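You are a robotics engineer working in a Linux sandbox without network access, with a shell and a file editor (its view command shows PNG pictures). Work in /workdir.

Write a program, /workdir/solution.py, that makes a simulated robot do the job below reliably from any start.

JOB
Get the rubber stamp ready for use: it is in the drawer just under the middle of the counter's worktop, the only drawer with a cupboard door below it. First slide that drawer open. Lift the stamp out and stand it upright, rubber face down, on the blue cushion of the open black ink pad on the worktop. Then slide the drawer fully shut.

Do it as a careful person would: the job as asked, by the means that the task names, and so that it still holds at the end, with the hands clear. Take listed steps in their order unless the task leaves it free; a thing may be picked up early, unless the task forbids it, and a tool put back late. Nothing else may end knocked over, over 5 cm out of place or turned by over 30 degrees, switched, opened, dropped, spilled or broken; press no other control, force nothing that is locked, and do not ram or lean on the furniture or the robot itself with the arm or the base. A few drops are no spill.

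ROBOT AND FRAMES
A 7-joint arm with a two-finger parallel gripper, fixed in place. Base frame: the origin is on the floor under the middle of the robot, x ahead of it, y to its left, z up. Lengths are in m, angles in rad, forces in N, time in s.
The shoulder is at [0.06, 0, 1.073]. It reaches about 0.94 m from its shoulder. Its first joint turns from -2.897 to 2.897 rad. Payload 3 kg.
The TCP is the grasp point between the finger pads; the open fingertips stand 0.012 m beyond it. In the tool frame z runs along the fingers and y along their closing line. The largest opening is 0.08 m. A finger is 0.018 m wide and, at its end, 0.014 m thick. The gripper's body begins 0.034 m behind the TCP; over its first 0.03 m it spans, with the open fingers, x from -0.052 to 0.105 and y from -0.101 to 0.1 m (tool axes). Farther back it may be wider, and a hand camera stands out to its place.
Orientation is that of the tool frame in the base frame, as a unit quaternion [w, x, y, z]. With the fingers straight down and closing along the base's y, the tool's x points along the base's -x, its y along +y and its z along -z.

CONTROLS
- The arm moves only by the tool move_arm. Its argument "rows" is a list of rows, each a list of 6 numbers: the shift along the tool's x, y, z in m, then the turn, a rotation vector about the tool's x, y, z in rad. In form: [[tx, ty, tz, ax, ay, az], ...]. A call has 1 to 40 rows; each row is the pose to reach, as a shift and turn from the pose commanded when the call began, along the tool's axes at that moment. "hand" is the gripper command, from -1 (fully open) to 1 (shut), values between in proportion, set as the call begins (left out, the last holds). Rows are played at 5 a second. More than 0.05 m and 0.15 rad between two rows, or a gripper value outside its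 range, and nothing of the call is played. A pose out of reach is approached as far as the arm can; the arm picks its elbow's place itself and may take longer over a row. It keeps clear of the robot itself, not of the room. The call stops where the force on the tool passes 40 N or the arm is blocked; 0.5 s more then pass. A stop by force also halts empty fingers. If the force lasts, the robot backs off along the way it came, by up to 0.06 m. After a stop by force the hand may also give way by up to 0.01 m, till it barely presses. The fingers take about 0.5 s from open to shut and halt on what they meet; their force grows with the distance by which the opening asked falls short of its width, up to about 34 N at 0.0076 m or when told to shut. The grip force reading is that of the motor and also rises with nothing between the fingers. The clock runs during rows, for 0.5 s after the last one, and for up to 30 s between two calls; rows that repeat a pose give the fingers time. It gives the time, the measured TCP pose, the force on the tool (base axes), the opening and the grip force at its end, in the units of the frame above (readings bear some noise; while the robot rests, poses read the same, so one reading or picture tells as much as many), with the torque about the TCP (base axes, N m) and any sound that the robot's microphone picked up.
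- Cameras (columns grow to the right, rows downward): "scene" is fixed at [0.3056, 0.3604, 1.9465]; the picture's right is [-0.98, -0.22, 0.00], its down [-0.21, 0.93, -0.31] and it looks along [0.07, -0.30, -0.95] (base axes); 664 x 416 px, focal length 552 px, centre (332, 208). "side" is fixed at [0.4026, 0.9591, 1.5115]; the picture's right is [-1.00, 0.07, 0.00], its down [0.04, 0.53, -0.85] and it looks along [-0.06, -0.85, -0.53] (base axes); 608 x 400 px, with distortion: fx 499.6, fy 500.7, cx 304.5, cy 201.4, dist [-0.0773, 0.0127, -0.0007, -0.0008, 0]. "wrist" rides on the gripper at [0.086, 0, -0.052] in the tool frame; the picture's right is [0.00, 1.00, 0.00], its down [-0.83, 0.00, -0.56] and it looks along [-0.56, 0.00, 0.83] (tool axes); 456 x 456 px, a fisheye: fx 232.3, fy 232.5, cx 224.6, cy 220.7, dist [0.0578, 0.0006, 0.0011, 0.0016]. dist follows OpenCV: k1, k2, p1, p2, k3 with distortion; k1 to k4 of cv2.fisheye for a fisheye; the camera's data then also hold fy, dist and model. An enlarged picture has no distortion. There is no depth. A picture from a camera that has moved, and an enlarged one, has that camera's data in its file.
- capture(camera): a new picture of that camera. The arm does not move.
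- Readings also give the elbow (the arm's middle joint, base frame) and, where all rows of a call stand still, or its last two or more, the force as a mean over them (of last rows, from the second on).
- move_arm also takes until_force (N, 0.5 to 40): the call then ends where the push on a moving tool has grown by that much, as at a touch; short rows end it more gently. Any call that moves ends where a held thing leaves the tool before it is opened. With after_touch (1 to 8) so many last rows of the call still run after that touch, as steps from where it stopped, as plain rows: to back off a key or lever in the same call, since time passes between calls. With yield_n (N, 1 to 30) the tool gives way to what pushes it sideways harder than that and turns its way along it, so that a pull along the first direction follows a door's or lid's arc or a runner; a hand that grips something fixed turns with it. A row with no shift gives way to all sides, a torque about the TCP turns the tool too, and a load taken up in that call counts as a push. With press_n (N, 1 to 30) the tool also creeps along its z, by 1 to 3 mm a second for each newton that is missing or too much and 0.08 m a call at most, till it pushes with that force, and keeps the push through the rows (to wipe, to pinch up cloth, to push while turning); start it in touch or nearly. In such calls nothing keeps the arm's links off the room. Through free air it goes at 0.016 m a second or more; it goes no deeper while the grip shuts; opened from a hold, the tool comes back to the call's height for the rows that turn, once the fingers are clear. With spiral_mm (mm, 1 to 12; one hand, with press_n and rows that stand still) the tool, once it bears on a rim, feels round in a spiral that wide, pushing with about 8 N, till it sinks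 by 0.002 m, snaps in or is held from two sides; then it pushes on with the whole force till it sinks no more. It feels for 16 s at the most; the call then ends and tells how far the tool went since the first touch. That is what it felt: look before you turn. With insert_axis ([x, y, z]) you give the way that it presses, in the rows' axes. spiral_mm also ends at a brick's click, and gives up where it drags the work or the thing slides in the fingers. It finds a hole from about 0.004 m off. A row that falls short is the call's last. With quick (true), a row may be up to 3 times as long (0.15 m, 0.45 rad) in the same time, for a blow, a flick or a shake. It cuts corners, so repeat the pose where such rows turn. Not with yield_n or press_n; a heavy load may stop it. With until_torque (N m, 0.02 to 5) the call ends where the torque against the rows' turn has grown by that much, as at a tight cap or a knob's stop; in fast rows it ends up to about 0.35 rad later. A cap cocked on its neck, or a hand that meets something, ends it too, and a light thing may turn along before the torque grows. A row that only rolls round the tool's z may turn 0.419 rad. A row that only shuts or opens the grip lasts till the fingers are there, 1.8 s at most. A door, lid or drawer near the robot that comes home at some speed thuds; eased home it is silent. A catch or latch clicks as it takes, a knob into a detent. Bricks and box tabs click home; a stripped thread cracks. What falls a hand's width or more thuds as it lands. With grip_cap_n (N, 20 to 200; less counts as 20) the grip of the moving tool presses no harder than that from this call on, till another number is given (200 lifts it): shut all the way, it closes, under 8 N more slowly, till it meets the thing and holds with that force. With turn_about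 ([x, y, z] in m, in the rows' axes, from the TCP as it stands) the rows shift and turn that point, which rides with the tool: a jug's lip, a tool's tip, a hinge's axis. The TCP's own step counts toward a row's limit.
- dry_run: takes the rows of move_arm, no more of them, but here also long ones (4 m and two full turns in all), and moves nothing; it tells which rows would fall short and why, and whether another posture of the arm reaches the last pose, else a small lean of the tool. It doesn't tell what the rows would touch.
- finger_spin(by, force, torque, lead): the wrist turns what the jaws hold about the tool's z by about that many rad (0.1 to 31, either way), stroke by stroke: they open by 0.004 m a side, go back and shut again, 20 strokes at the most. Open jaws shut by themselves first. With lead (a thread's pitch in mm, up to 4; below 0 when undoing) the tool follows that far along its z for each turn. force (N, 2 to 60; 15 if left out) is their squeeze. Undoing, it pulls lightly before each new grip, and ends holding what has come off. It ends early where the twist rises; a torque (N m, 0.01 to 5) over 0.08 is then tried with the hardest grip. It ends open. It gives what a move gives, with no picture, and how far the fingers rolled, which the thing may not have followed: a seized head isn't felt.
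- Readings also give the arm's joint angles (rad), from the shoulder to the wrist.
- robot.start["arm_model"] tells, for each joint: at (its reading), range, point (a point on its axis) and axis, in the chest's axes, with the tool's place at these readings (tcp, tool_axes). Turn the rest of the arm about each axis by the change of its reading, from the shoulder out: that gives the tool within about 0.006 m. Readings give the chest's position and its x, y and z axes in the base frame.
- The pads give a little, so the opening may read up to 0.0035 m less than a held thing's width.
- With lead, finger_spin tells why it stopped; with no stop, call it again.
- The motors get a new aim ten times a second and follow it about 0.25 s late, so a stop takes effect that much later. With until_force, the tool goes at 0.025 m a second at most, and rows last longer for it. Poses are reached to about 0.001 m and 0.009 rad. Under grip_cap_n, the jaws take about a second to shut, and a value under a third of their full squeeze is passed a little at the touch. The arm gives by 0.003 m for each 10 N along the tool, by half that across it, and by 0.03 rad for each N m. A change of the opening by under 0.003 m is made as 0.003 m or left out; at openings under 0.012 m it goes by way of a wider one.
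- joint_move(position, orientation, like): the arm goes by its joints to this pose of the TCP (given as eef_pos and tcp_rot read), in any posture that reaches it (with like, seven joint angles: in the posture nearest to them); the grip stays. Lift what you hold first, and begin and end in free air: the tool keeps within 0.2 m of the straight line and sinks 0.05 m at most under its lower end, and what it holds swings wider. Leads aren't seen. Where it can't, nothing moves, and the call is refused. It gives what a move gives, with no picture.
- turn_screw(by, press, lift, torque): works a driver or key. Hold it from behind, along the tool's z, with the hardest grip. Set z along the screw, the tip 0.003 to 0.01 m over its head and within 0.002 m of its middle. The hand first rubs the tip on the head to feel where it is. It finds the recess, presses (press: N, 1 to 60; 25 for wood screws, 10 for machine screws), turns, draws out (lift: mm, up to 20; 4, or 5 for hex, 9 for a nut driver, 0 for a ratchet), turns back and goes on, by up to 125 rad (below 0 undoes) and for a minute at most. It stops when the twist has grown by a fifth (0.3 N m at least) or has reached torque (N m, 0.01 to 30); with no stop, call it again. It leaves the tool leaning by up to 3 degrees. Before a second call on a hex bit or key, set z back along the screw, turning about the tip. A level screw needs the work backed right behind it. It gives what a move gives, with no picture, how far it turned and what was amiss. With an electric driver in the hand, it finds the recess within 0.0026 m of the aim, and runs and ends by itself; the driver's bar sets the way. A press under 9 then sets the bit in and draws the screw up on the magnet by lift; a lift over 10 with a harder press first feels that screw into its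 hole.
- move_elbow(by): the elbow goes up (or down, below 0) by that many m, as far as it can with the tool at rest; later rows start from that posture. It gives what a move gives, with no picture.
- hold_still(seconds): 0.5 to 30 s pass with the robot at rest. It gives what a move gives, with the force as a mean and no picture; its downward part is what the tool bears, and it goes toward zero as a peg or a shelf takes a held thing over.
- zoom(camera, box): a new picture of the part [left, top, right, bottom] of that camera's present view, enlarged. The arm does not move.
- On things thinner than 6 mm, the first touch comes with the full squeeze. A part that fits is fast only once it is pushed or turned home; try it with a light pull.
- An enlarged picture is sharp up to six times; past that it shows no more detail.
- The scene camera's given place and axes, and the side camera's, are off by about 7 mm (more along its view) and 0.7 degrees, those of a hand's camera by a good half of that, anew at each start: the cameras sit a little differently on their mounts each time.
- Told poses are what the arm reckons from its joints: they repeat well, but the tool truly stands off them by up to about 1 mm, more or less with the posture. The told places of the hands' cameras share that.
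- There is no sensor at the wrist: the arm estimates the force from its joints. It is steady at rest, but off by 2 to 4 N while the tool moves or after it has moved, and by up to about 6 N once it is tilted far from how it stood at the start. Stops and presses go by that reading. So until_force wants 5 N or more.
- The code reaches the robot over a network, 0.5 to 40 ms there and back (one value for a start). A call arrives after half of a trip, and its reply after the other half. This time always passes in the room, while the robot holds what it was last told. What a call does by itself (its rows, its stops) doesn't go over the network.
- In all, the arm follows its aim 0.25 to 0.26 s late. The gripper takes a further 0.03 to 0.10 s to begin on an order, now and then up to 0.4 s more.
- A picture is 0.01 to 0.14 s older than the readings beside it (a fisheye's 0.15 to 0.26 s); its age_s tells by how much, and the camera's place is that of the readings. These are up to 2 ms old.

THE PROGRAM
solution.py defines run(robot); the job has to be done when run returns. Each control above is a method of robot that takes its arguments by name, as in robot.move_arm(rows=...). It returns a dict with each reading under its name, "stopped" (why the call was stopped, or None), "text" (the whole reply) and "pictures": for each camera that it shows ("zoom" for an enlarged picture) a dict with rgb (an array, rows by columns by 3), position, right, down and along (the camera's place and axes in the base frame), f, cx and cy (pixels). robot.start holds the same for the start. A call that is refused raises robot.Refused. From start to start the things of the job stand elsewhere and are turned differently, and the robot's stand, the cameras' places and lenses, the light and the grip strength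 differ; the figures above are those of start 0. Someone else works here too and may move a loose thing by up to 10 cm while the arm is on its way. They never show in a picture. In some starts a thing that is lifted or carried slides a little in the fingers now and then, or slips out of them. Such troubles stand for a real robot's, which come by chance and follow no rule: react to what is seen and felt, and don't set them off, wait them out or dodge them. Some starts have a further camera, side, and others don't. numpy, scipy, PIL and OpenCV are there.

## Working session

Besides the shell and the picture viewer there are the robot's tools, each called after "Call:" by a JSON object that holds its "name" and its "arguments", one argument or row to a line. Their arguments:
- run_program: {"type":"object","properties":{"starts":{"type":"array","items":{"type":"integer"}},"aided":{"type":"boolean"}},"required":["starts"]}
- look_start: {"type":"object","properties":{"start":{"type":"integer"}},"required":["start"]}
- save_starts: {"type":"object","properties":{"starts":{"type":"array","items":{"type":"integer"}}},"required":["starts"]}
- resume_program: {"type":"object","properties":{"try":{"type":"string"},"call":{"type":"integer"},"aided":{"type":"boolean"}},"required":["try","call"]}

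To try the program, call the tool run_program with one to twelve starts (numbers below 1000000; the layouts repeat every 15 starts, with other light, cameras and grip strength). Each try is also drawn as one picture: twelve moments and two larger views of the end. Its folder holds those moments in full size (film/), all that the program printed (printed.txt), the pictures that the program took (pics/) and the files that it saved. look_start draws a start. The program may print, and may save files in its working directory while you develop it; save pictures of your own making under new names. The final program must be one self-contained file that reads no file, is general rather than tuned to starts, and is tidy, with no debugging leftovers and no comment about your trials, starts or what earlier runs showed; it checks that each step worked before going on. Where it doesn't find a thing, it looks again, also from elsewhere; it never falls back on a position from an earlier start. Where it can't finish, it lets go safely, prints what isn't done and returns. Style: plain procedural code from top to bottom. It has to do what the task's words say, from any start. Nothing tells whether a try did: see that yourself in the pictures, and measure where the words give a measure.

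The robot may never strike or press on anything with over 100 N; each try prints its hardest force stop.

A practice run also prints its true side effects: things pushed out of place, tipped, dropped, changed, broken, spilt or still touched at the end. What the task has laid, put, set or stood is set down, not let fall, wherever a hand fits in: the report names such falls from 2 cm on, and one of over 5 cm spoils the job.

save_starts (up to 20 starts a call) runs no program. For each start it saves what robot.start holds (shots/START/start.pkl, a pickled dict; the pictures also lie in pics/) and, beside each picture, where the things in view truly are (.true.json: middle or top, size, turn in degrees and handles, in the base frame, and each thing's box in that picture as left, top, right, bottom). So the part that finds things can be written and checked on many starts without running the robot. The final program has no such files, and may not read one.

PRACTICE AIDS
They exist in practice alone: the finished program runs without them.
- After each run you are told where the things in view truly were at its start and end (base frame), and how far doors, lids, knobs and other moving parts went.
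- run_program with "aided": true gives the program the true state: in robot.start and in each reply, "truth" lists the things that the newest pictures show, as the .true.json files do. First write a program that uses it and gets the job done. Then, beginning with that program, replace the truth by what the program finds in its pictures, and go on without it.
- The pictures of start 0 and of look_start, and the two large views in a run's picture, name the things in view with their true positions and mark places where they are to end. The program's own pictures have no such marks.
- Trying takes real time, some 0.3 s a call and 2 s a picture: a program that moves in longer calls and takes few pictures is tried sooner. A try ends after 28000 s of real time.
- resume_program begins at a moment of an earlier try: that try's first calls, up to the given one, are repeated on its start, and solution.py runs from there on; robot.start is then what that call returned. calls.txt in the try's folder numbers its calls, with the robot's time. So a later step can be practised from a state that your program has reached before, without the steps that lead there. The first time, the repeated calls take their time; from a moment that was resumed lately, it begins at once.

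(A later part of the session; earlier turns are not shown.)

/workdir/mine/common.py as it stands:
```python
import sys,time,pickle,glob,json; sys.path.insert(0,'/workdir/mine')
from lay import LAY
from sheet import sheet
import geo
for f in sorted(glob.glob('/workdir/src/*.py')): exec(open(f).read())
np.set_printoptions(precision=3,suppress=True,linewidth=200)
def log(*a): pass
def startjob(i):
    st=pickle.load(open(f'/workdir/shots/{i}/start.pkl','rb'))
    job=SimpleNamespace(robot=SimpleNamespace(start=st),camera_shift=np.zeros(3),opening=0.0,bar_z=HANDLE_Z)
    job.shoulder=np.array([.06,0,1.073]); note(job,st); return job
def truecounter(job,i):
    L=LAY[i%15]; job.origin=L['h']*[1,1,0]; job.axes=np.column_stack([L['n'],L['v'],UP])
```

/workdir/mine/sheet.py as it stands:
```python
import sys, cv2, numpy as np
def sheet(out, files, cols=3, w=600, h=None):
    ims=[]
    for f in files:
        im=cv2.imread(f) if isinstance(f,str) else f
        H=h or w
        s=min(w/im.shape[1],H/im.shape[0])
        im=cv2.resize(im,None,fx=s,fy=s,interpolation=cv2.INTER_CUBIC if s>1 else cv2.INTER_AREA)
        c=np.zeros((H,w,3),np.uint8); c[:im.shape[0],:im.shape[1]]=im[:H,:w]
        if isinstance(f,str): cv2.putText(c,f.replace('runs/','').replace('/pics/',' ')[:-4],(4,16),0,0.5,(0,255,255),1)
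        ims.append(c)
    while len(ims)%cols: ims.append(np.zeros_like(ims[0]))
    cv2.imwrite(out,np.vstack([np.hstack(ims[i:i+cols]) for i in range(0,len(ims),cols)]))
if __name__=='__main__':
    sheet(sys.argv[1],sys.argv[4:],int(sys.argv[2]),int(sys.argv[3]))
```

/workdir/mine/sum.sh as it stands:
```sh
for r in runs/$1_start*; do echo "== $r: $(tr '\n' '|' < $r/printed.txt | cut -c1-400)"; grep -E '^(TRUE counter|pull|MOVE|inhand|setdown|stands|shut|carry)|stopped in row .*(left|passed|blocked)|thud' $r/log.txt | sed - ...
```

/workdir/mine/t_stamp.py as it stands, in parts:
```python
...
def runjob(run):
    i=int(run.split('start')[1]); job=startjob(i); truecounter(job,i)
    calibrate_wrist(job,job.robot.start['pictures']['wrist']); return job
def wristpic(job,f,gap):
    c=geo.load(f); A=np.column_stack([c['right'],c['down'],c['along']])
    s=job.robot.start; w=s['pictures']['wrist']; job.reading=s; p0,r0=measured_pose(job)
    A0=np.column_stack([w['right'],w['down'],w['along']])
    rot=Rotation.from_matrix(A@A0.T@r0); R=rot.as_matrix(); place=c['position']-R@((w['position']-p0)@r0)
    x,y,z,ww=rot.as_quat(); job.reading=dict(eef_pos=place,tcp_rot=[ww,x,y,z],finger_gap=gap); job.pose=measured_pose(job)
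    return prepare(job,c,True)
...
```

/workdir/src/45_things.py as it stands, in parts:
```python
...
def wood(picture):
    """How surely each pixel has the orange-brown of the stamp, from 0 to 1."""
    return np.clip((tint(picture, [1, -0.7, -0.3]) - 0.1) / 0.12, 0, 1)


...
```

Call:
{"name": "run_program", "arguments": {
  "starts": [6,9,13,11,3,7,12,10],
  "aided": true
}}

```text
start 6: the program ran to its end; ended at 93 s after 50 calls; force stops 0; side effects: stamp tipped; picture: runs/016_start6/film.png
truly, at the start (base frame, m): left counter cupboard drawer middle [0.876, 0.297, 0.779], slid to 0.0 (shut 0.0, open 0.475); ink pad top [0.688, -0.177, 0.924], turned -53.0 degrees
truly, at the end (base frame, m): left counter cupboard drawer middle [0.413, 0.297, 0.779], slid to 0.4631 (shut 0.0, open 0.475); rubber stamp middle [0.565, 0.156, 0.775], turned -112.0 degrees; ink pad top [0.688, -0.177, 0.924], turned -53.0 degrees; kitchen scale tare button middle [0.742, 0.195, 0.929], slid to -0.0 (shut 0.0, open 0.002); kitchen scale middle [0.828, 0.25, 0.919], turned -90.0 degrees; ink pad middle [0.717, -0.155, 0.918], turned -53.0 degrees
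truly, parts that move: left counter cupboard drawer slides from 0 (shut) to 475 (open) mm: 0 at the start, 0 to 463.1 on the way, 463.1 at the end; kitchen scale tare button slides from 0 (shut) to 2 (open) mm: -0 at the start, -0 to -0 on the way, -0 at the end; left counter cupboard door turns from 0 (shut) to 94 (open) degrees: 0 at the start, 0 to 0 on the way, 0 at the end
Trying again: stopped in row 5: the held thing left the tool; the commanded pose is now the measured one
Stopped: the stamp is out of reach. Not done: stand the stamp on the cushion, shut the drawer.

start 9: the program ran to its end; ended at 185 s after 109 calls; force stops 0; side effects: none; picture: runs/016_start9/film.png
truly, at the start (base frame, m): left counter cupboard drawer middle [0.55, 0.759, 0.779], slid to 0.0 (shut 0.0, open 0.475); ink pad top [0.672, 0.421, 0.924], turned 174.0 degrees; ink pad middle [0.669, 0.385, 0.918], turned 174.0 degrees
truly, at the end (base frame, m): left counter cupboard drawer middle [0.55, 0.759, 0.779], slid to 0.0004 (shut 0.0, open 0.475); rubber stamp middle [0.671, 0.421, 0.963], turned -5.0 degrees; ink pad top [0.672, 0.421, 0.924], turned 174.0 degrees; kitchen scale tare button middle [0.528, 0.592, 0.929], slid to -0.0 (shut 0.0, open 0.002); kitchen scale middle [0.55, 0.692, 0.919], turned -45.0 degrees; scoop middle [0.281, 0.89, 0.931], turned -45.0 degrees; ink pad middle [0.669, 0.385, 0.918], turned 174.0 degrees
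truly, parts that move: left counter cupboard drawer slides from 0 (shut) to 475 (open) mm: 0 at the start, 0 to 441.2 on the way, 0.4 at the end; kitchen scale tare button slides from 0 (shut) to 2 (open) mm: -0 at the start, -0 to -0 on the way, -0 at the end; left counter cupboard door turns from 0 (shut) to 94 (open) degrees: 0 at the start, 0 to 0 on the way, 0 at the end
The stamp stands on the cushion and the drawer is shut.

start 13: the program ran to its end; ended at 139 s after 81 calls; force stops 0; side effects: none; picture: runs/016_start13/film.png
truly, at the start (base frame, m): left counter cupboard drawer middle [0.479, 0.83, 0.779], slid to 0.0 (shut 0.0, open 0.475); ink pad top [0.643, 0.587, 0.924], turned 61.0 degrees
truly, at the end (base frame, m): left counter cupboard drawer middle [0.479, 0.83, 0.779], slid to 0.0001 (shut 0.0, open 0.475); rubber stamp middle [0.643, 0.588, 0.963], turned -119.0 degrees; ink pad top [0.643, 0.588, 0.924], turned 61.0 degrees; kitchen scale tare button middle [0.457, 0.663, 0.929], slid to -0.0 (shut 0.0, open 0.002); kitchen scale middle [0.479, 0.762, 0.919], turned -45.0 degrees; scoop middle [0.211, 0.96, 0.931], turned -45.0 degrees; ink pad middle [0.612, 0.605, 0.918], turned 61.0 degrees
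truly, parts that move: left counter cupboard drawer slides from 0 (shut) to 475 (open) mm: 0 at the start, 0 to 441.8 on the way, 0.1 at the end; kitchen scale tare button slides from 0 (shut) to 2 (open) mm: -0 at the start, -0 to -0 on the way, -0 at the end; left counter cupboard door turns from 0 (shut) to 94 (open) degrees: 0 at the start, 0 to 0 on the way, 0 at the end
The stamp stands on the cushion and the drawer is shut.

start 11: the program ran to its end; ended at 163 s after 96 calls; force stops 0; side effects: none; picture: runs/016_start11/film.png
truly, at the start (base frame, m): left counter cupboard drawer middle [0.726, 0.447, 0.779], slid to 0.0 (shut 0.0, open 0.475); ink pad top [0.686, 0.162, 0.924], turned 145.0 degrees; kitchen scale tare button middle [0.592, 0.345, 0.929], slid to -0.0 (shut 0.0, open 0.002)
truly, at the end (base frame, m): left counter cupboard drawer middle [0.726, 0.447, 0.779], slid to 0.0 (shut 0.0, open 0.475); rubber stamp middle [0.686, 0.162, 0.963], turned -34.0 degrees; ink pad top [0.686, 0.162, 0.924], turned 145.0 degrees; kitchen scale tare button middle [0.592, 0.345, 0.929], slid to -0.0 (shut 0.0, open 0.002); kitchen scale middle [0.678, 0.4, 0.919], turned -90.0 degrees; scoop middle [0.628, 0.73, 0.931], turned -90.0 degrees; ink pad middle [0.666, 0.132, 0.918], turned 145.0 degrees
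truly, parts that move: left counter cupboard drawer slides from 0 (shut) to 475 (open) mm: 0 at the start, 0 to 348.2 on the way, 0 at the end; kitchen scale tare button slides from 0 (shut) to 2 (open) mm: -0 at the start, -0 to -0 on the way, -0 at the end; left counter cupboard door turns from 0 (shut) to 94 (open) degrees: 0 at the start, 0 to 0 on the way, 0 at the end
The stamp stands on the cushion and the drawer is shut.

start 3: the program ran to its end; ended at 77 s after 38 calls; force stops 0; side effects: stamp was dragged, not carried; picture: runs/016_start3/film.png
truly, at the start (base frame, m): left counter cupboard drawer middle [0.826, 0.448, 0.779], slid to 0.0 (shut 0.0, open 0.475); ink pad top [0.754, 0.004, 0.924], turned -179.0 degrees; kitchen scale tare button middle [0.692, 0.345, 0.929], slid to -0.0 (shut 0.0, open 0.002)
truly, at the end (base frame, m): left counter cupboard drawer middle [0.38, 0.448, 0.779], slid to 0.4461 (shut 0.0, open 0.475); rubber stamp middle [0.524, 0.568, 0.798], turned -88.0 degrees; ink pad top [0.754, 0.004, 0.924], turned -179.0 degrees; kitchen scale tare button middle [0.692, 0.345, 0.929], slid to -0.0 (shut 0.0, open 0.002); scoop middle [0.728, 0.73, 0.931], turned -90.0 degrees; kitchen scale middle [0.778, 0.4, 0.919], turned -90.0 degrees
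truly, parts that move: left counter cupboard drawer slides from 0 (shut) to 475 (open) mm: 0 at the start, 0 to 446.1 on the way, 446.1 at the end; kitchen scale tare button slides from 0 (shut) to 2 (open) mm: -0 at the start, -0 to -0 on the way, -0 at the end; left counter cupboard door turns from 0 (shut) to 94 (open) degrees: 0 at the start, 0 to 0 on the way, 0 at the end
Trying again: the stamp has moved
Stopped: the stamp is out of reach. Not done: stand the stamp on the cushion, shut the drawer.

start 7: the program ran to its end; ended at 124 s after 68 calls; force stops 0; side effects: none; picture: runs/016_start7/film.png
truly, at the start (base frame, m): left counter cupboard drawer middle [0.776, 0.548, 0.779], slid to 0.0 (shut 0.0, open 0.475); ink pad top [0.944, 0.091, 0.924], turned -8.0 degrees; coin middle [0.628, -0.05, 0.911], turned -80.0 degrees; coin middle [0.648, -0.11, 0.911], turned -130.0 degrees; coin middle [0.708, -0.08, 0.911], turned -180.0 degrees
truly, at the end (base frame, m): left counter cupboard drawer middle [0.776, 0.548, 0.779], slid to -0.0 (shut 0.0, open 0.475); rubber stamp middle [0.945, 0.091, 0.963], turned 171.0 degrees; ink pad top [0.944, 0.091, 0.924], turned -8.0 degrees; kitchen scale tare button middle [0.642, 0.445, 0.929], slid to -0.0 (shut 0.0, open 0.002); kitchen scale middle [0.728, 0.5, 0.919], turned -90.0 degrees; scoop middle [0.678, 0.83, 0.931], turned -90.0 degrees
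truly, parts that move: left counter cupboard drawer slides from 0 (shut) to 475 (open) mm: 0 at the start, 0 to 463.4 on the way, -0 at the end; kitchen scale tare button slides from 0 (shut) to 2 (open) mm: -0 at the start, -0 to -0 on the way, -0 at the end; left counter cupboard door turns from 0 (shut) to 94 (open) degrees: 0 at the start, 0 to 0 on the way, 0 at the end; cash box lid turns from 0 (shut) to 105 (open) degrees: -0 at the start, -0 to -0 on the way, -0 at the end
The stamp stands on the cushion and the drawer is shut.

start 12: the program ran to its end; ended at 122 s after 68 calls; force stops 0; side effects: none; picture: runs/016_start12/film.png
truly, at the start (base frame, m): left counter cupboard drawer middle [0.676, 0.597, 0.779], slid to 0.0 (shut 0.0, open 0.475); ink pad top [0.838, 0.219, 0.924], turned 172.0 degrees
truly, at the end (base frame, m): left counter cupboard drawer middle [0.676, 0.597, 0.779], slid to 0.0004 (shut 0.0, open 0.475); rubber stamp middle [0.838, 0.217, 0.963], turned 172.0 degrees; ink pad top [0.838, 0.219, 0.924], turned 172.0 degrees; kitchen scale tare button middle [0.542, 0.495, 0.929], slid to -0.0 (shut 0.0, open 0.002); kitchen scale middle [0.628, 0.55, 0.919], turned -90.0 degrees; scoop middle [0.578, 0.88, 0.931], turned -90.0 degrees
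truly, parts that move: left counter cupboard drawer slides from 0 (shut) to 475 (open) mm: 0 at the start, 0 to 448.2 on the way, 0.4 at the end; left counter cupboard door turns from 0 (shut) to 94 (open) degrees: 0 at the start, 0 to 0 on the way, 0 at the end; cash box lid turns from 0 (shut) to 105 (open) degrees: -0 at the start, -0 to -0 on the way, -0 at the end; kitchen scale tare button slides from 0 (shut) to 2 (open) mm: -0 at the start, -0 to -0 on the way, -0 at the end
The stamp stands on the cushion and the drawer is shut.

start 10: the program ran to its end; ended at 131 s after 72 calls; force stops 0; side effects: none; picture: runs/016_start10/film.png
truly, at the start (base frame, m): left counter cupboard drawer middle [0.776, 0.497, 0.779], slid to 0.0 (shut 0.0, open 0.475); ink pad top [0.718, 0.07, 0.924], turned 153.0 degrees; coin middle [0.628, -0.1, 0.911], turned -80.0 degrees; ink pad middle [0.702, 0.038, 0.918], turned 153.0 degrees; coin middle [0.648, -0.16, 0.911], turned -130.0 degrees; coin middle [0.708, -0.13, 0.911], turned 180.0 degrees
truly, at the end (base frame, m): left counter cupboard drawer middle [0.776, 0.497, 0.779], slid to 0.0001 (shut 0.0, open 0.475); rubber stamp middle [0.717, 0.071, 0.963], turned -28.0 degrees; ink pad top [0.719, 0.07, 0.924], turned 153.0 degrees; kitchen scale tare button middle [0.642, 0.395, 0.929], slid to -0.0 (shut 0.0, open 0.002); kitchen scale middle [0.728, 0.45, 0.919], turned -90.0 degrees; scoop middle [0.678, 0.78, 0.931], turned -90.0 degrees
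truly, parts that move: left counter cupboard drawer slides from 0 (shut) to 475 (open) mm: 0 at the start, 0 to 464.1 on the way, 0.1 at the end; kitchen scale tare button slides from 0 (shut) to 2 (open) mm: -0 at the start, -0 to -0 on the way, -0 at the end; left counter cupboard door turns from 0 (shut) to 94 (open) degrees: 0 at the start, 0 to 0 on the way, 0 at the end; cash box key turns from 0 (shut) to 90 (open) degrees: 0 at the start, 0 to 0 on the way, 0 at the end; cash box lid turns from 0 (shut) to 105 (open) degrees: -0 at the start, -0 to -0 on the way, -0 at the end
The stamp stands on the cushion and the drawer is shut.
```

```bash
cd /workdir && sh mine/sum.sh 016; for s in 6 3; do echo; grep -vE '^(jm|  fit|swing|handle|counter|TRUE pad)' runs/016_start$s/log.txt | sed -E 's/q=\[[^]]*\]//' | cut -c1-200 | tail -n +9; done
```

```text
== runs/016_start10: The stamp stands on the cushion and the drawer is shut.|
TRUE counter [-4.133 -2.088] -0.100;pull 0.465 ((-0.01), (-0.01));stands [0.637 0.079 0.165] 1.0000;MOVE [ 0.197 -0.422 0.924] 1.0000 0.705 0.030 ;carry [0. 0. 0.714 0. 0.704 0. ];inhand ((0.001), (0.015)) 0.899;setdown [0. 0. 0.001];stands [0.031 0.015 0.001] 1.0000;shut -0.002;
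   minswing 0.0764
== runs/016_start11: The stamp stands on the cushion and the drawer is shut.|
TRUE counter [-1.347 -2.194] 0.300;pull 0.350 ((-0.01), (-0.01));stands [0.331 0.111 0.165] 1.0000;MOVE [-0.16 -0. 0.759] 1.0000 -0.035 0.030 ;carry [0.708 0.708 0.708];inhand ((0.001), (0.030)) 0.938;setdown [ 0. -0.001 0. ];stands [0.488 0.05 0.165] 1.0000;MOVE [ 0.2 -0.282 0.924] 1.0000 0.968 0.030 ;carry [1. 0. 1. 0. 1. 0.];inhand ((0.002), (0.010)) 0.947;setdown [-0.001 -0.001 -0.001];stands [0.03 0.015 0.001] 0.999;shut -0.001;
   minswing 0.0765
== runs/016_start12: The stamp stands on the cushion and the drawer is shut.|
TRUE counter [-0.843 -0.553] -0.400;pull 0.465 ((-0.01), (-0.01));pull 0.450 ((-0.01), (-0.01));stands [0.71 0.277 0.165] 1.0000;MOVE [ 0.413 -0.37 0.924] 1.0000 0.827 0.030 ;carry [0.869 0. 0.869 0. 0.868 0. ];inhand ((0.003), (0.040)) 0.924;setdown [-0. -0. -0.002];stands [0.03 0.015 0.002] 1.0000;shut 0.000;
   minswing 0.0049
== runs/016_start13: The stamp stands on the cushion and the drawer is shut.|
TRUE counter [ 0.366 -2.3 ] 0.400;pull 0.443 ((-0.01), (-0.85));stands [0.161 0.442 0.165] 1.0000;MOVE [ 0.194 -0.28 0.924] 1.0000 0.648 0.030 ;carry [1. 0. 1. 0. 1. 0.];inhand ((0.002), (0.018)) 0.905;setdown [ 0. -0.001 0. ];stands [0.03 0.016 0.001] 0.999;shut 0.000;
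   minswing 0.0515
== runs/016_start3: Trying again: the stamp has moved|Stopped: the stamp is out of reach. Not done: stand the stamp on the cushion, shut the drawer.|
TRUE counter [-0.142 1.979] 0.400;pull 0.448 ((-0.01), (-0.01));stands [0.217 0.593 0.165] 1.0000;MOVE [-0.16 0. 0.759] 1.0000 -0.235 0.030 ;stands [0.262 0.568 0.157] -0.325;
   minswing 0.0765
== runs/016_start6: Trying again: stopped in row 5: the held thing left the tool; the commanded pose is now the measured one|Stopped: the stamp is out of reach. Not done: stand the stamp on the cushion, shut the drawer.|
TRUE counter [-2.564 3.985] 0.300;pull 0.465 ((-0.35), (-0.35));stands [0.429 0.077 0.165] 1.0000;MOVE [ 0.079 -0.466 0.924] 1.0000 0.803 0.030 ;go [0.487 0.177 1.012] {} -> t=69.0 [0.486, 0.177, 0.944] F=[-0.8, -0.4, -0.6] gap=0.0 stopped in row 5: the held thing left the tool; the commanded p;stands [0.388 0.106 0.163] 0.001;
   minswing 0.0765
== runs/016_start7: The stamp stands on the cushion and the drawer is shut.|
TRUE counter [-2.09 6.387] -0.200;pull 0.465 ((-0.01), (-0.01));stands [0.709 0.537 0.165] 1.0000;MOVE [ 0.403 -0.447 0.924] 1.0000 0.764 0.030 ;carry [0.734 0. 0.733 0. 0. 0. ];inhand ((0.002), (0.012)) 0.929;setdown [-0. 0.001 -0.001];stands [0.032 0.014 0.001] 0.999;shut -0.000;
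   minswing 0.0765
== runs/016_start9: The stamp stands on the cushion and the drawer is shut.|
TRUE counter [2.332 2.36 ] 0.300;pull 0.442 ((-0.35), (-1.05));stands [0.265 0.084 0.165] 1.0000;MOVE [-0.16 0. 0.759] 1.0000 0.114 0.030 ;carry [1. 1. 1.];inhand ((0.000), (0.014)) 0.943;setdown [-0.001 -0.001 0.001];stands [0.437 0.042 0.165] 1.0000;MOVE [ 0.101 -0.322 0.924] 1.0000 0.943 0.030 ;carry [0. 0. 1. 1. 1. 1.];inhand ((0.002), (0.035)) 0.943;setdown [ 0. -0.001 -0.001];stands [0.03 0.014 0.001] 1.0000;shut 0.000;
   minswing 0.0704

go [0.131 0.309 0.796] {} -> t=45.1 [0.1297, 0.3124, 0.7973] F=[-1.0, 0.1, 0.2] gap=0.0453   
go [0.131 0.309 0.986] {} -> t=47.0 [0.1315, 0.3091, 0.9858] F=[0.2, -0.2, -0.3] gap=0.0453   
stamp [0.505 0.174 0.82 ] [ 0.001 -0.     1.   ] -106.2695 0.7688
cushion [ 0.48  -0.791  0.924] -96.3000 0.0000
cushion [ 0.707 -0.173  0.924] -53.3000 0.9762
TRUE round [0.486, 0.176, 0.798] [[0.486, 0.176, 0.82]] -103.0000 0 [0.062, 0.032, 0.078] knob in tool [  1.265 166.    378.701]
stands [0.429 0.077 0.165] 1.0000
MOVE [ 0.079 -0.466  0.924] 1.0000 0.8032 0.0300 [ 0.415 -0.205 -0.039  2.304 -0.009  1.043 -1.184]
jaws 0.0600 {} -> t=52.2 [0.1315, 0.3092, 0.9858] F=[0.3, 0.0, -0.1] gap=0.0603   
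stamp [0.487 0.177 0.82 ] [-0.  0.  1.] -104.4877 0.9520
go [0.487 0.177 1.07 ] {} -> t=60.2 [0.4873, 0.1762, 1.07] F=[0.7, -1.1, 0.2] gap=0.0603   
go [0.487 0.177 0.864] {} -> t=62.2 [0.487, 0.1771, 0.8639] F=[1.4, -0.1, -0.6] gap=0.0603   
stamp [0.487 0.177 0.82 ] [-0.002  0.     1.   ] -104.8192 0.9395
go [0.487 0.177 0.824] {'until_force': 8} -> t=65.2 [0.4874, 0.1772, 0.8247] F=[0.7, 1.3, 0.1] gap=0.0603   
jaws 0 {} -> t=66.5 [0.4874, 0.1777, 0.8248] F=[0.3, 1.1, 1.3] gap=0.0295   
TRUE gripped [0.487, 0.176, 0.799] [[0.487, 0.176, 0.82]] -103.0000 0 [0.062, 0.032, 0.078] knob in tool [ 1.284 -0.141  4.028]
go [0.487 0.177 0.864] {} -> t=67.7 [0.4868, 0.1775, 0.8637] F=[-0.4, 0.5, -0.8] gap=0.0295   
go [0.487 0.177 1.012] {} -> t=69.0 [0.4866, 0.1773, 0.9446] F=[-0.8, -0.4, -0.6] gap=0.0  stopped in row 5: the held thing left the tool; the commanded pose is now the measured one ['stopped in row 5
jaws 0.0500 {} -> t=70.3 [0.4864, 0.1772, 0.9445] F=[0.1, 0.0, -0.5] gap=0.0499   
go [0.487 0.177 0.985] {} -> t=71.4 [0.4863, 0.1772, 0.9843] F=[-0.6, -0.6, -0.8] gap=0.0499   
go [0.487 0.177 1.07 ] {} -> t=72.9 [0.4863, 0.1772, 1.0698] F=[0.0, -0.8, -0.7] gap=0.0499   
stamp None None None 0.7000
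stamp [0.584 0.147 0.775] [ 0.924 -0.381  0.001] 67.5804 0.7275
cushion [ 0.685 -0.177  0.924] -53.3000 1.0025
TRUE round [0.565, 0.156, 0.775] [[0.586, 0.148, 0.775]] -112.0000 89 [0.062, 0.032, 0.078] knob in tool [-66.525 -26.752 333.406]
stands [0.388 0.106 0.163] 0.0012
jaws 0.0599 {} -> t=93.2 [0.4869, 0.1769, 1.0999] F=[-0.2, 0.0, 0.2] gap=0.06   

go [0.102 0.45  0.796] {} -> t=47.7 [0.1002, 0.4513, 0.7977] F=[-2.2, 5.3, 2.4] gap=0.0452   
go [0.102 0.45  0.986] {} -> t=49.6 [0.1027, 0.4505, 0.9862] F=[-2.1, 6.2, 1.3] gap=0.0452   
stamp [0.549 0.577 0.82 ] [0.001 0.001 1.   ] -94.6874 0.7754
cushion [ 0.426 -0.638  0.924] -96.4000 0.0000
cushion [0.745 0.013 0.924] -0.4000 0.9673
TRUE round [0.524, 0.568, 0.798] [[0.524, 0.568, 0.82]] -88.0000 0 [0.062, 0.032, 0.078] knob in tool [-125.499  166.     419.54 ]
stands [0.217 0.593 0.165] 1.0000
MOVE [-0.16   0.     0.759] 1.0000 -0.2355 0.0300 [ 1.17   0.273 -0.29   1.956 -0.841  0.275  1.145]
jaws 0.0600 {} -> t=58.3 [0.1024, 0.4508, 0.9858] F=[-2.0, 6.3, 1.1] gap=0.0601   
stamp [0.528 0.571 0.82 ] [0. 0. 1.] -164.7959 0.9026
jaws 0.0701 {} -> t=66.0 [0.4891, 0.5622, 1.0696] F=[0.2, 5.1, 0.2] gap=0.0702   
go [0.465 0.548 1.098] {} -> t=67.1 [0.464, 0.5482, 1.0977] F=[2.1, 3.1, -1.0] gap=0.0702   
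go [0.465 0.548 1.098] {} -> t=67.9 [0.4645, 0.5483, 1.098] F=[1.2, 2.9, -1.0] gap=0.0702   
stamp [0.556 0.581 0.775] [ 0.92   0.22  -0.325] -166.5596 0.8050
cushion [ 0.426 -0.638  0.924] -96.4000 0.0000
cushion [0.745 0.014 0.924] -0.4000 0.9716
TRUE round [0.524, 0.568, 0.798] [[0.524, 0.568, 0.82]] -88.0000 0 [0.062, 0.032, 0.078] knob in tool [153.284 -13.232 239.687]
stands [0.262 0.568 0.157] -0.3253
jaws 0.0802 {} -> t=76.7 [0.4645, 0.5483, 1.098] F=[1.1, 2.8, -0.9] gap=0.0799   
```

```bash
cd /workdir && ls runs/016_start3/pics runs/016_start6/pics | tr '\n' ' '; grep -E '^  fit|^stamp' runs/016_start3/log.txt | cut -c1-120; python mine/sheet.py /tmp/o.png 3 600 $(ls runs/016_start3/pics/*wrist.png | tail -n +5 | sed -n '1p;4p;5p') $(ls runs/016_start6/pics/*wrist.png | tail -n 4 | head -3)
```

```text
runs/016_start3/pics: 000_scene.json 000_scene.png 000_side.json 000_side.png 000_wrist.json 000_wrist.png 004_wrist.json 004_wrist.png 008_wrist.json 008_wrist.png 012_wrist.json 012_wrist.png 028_wrist.json 028_wrist.png 029_wrist.json 029_wrist.png 031_scene.json 031_scene.png 032_wrist.json 032_wrist.png 040_wrist.json 040_wrist.png 044_wrist.json 044_wrist.png 045_wrist.json 045_wrist.png 047_scene.json 047_scene.png 048_wrist.json 048_wrist.png  runs/016_start6/pics: 000_scene.json 000_scene.png 000_side.json 000_side.png 000_wrist.json 000_wrist.png 004_wrist.json 004_wrist.png 007_wrist.json 007_wrist.png 011_wrist.json 011_wrist.png 027_wrist.json 027_wrist.png 028_wrist.json 028_wrist.png 029_scene.json 029_scene.png 030_wrist.json 030_wrist.png 037_wrist.json 037_wrist.png 041_wrist.json 041_wrist.png 045_wrist.json 045_wrist.png 052_wrist.json 052_wrist.png 058_wrist.json 058_wrist.png 059_wrist.json 059_wrist.png 060_wrist.json 060_wrist.png   fit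 2 0.7590 [0.549 0.577 0.82 ] [0.001 0.001 1.   ] 0.7754
  fit 2 0.7590 [0.598 0.597 0.775] [0.938 0.345 0.002] 0.4238
  fit 2 0.7590 [0.547 0.577 0.775] [-0.873 -0.362 -0.326] 0.6018
stamp [0.549 0.577 0.82 ] [0.001 0.001 1.   ] -94.6874 0.7754
  fit 1 0.7590 [0.528 0.571 0.82 ] [0. 0. 1.] 0.9026
  fit 1 0.7590 [0.554 0.583 0.775] [ 0.998 -0.057  0.   ] 0.7958
  fit 1 0.7590 [0.555 0.582 0.775] [ 0.92   0.217 -0.326] 0.8656
stamp [0.528 0.571 0.82 ] [0. 0. 1.] -164.7959 0.9026
  fit 1 0.7590 [0.527 0.57  0.82 ] [ 0.    -0.001  1.   ] 0.7649
  fit 1 0.7590 [0.554 0.583 0.775] [0.977 0.213 0.   ] 0.6091
  fit 1 0.7590 [0.556 0.581 0.775] [ 0.92   0.22  -0.325] 0.8050
stamp [0.556 0.581 0.775] [ 0.92   0.22  -0.325] -166.5596 0.8050
```

View /tmp/o.png

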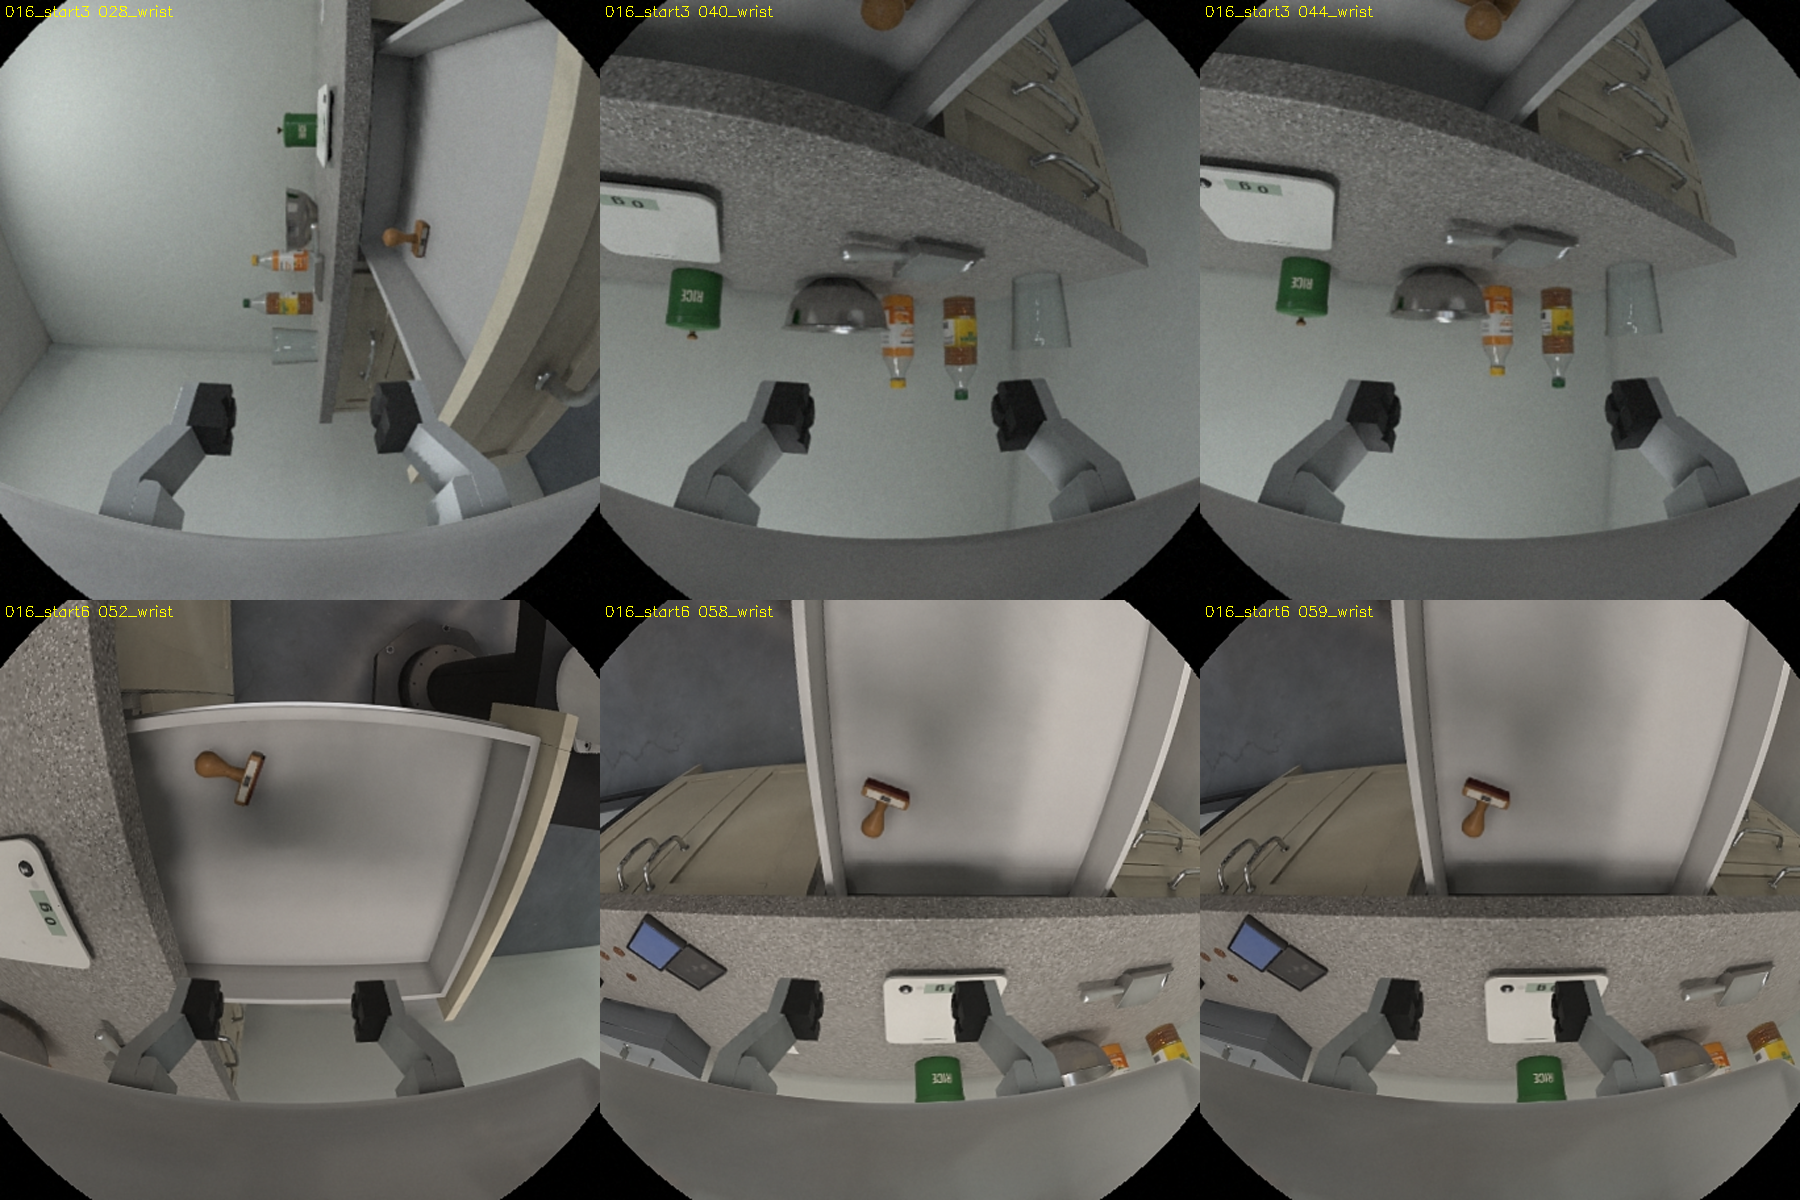

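```bash
cd /workdir && cat > mine/t_crop.py <<'EOF'
exec(open('mine/t_stamp.py').read().split("if __name__")[0])
ims=[]
for run,n,gap in [('runs/016_start6','052',.05),('runs/016_start6','058',.05),('runs/016_start6','041',.06),('runs/016_start6','037',.06)]+[(r,os.path.basename(f)[:3],.06) for os in [__import__('os')] for r in ['runs/016_start9','runs/016_start11','runs/016_start13'] for f in sorted(glob.glob(r+'/pics/*wrist.png'))[8:16:2]]:
    job=runjob(run); p=wristpic(job,f'{run}/pics/{n}_wrist.png',gap); w=np.nan_to_num(wood(p))
    lab,c=ndimage.label(cv2.dilate(np.uint8(w>0.5),np.ones((3,3))))
    if c==0: continue
    k=np.bincount(lab.ravel())[1:].argmax()+1; ys,xs=np.nonzero(lab==k); r=int(max(np.ptp(ys),np.ptp(xs))*0.7); y,x=int((ys.min()+ys.max())/2),int((xs.min()+xs.max())/2)
    crop=lambda im: cv2.resize(cv2.getRectSubPix(im,(2*r,2*r),(x,y)),(220,220),interpolation=cv2.INTER_CUBIC)
    ims.append(np.hstack([crop(p['rgb'][:,:,::-1].copy()),crop(np.uint8(255*np.dstack([w]*3)))]))
sheet('/tmp/o.png',ims,4,440,220)
EOF
python mine/t_crop.py
```

```text
(no output)
```

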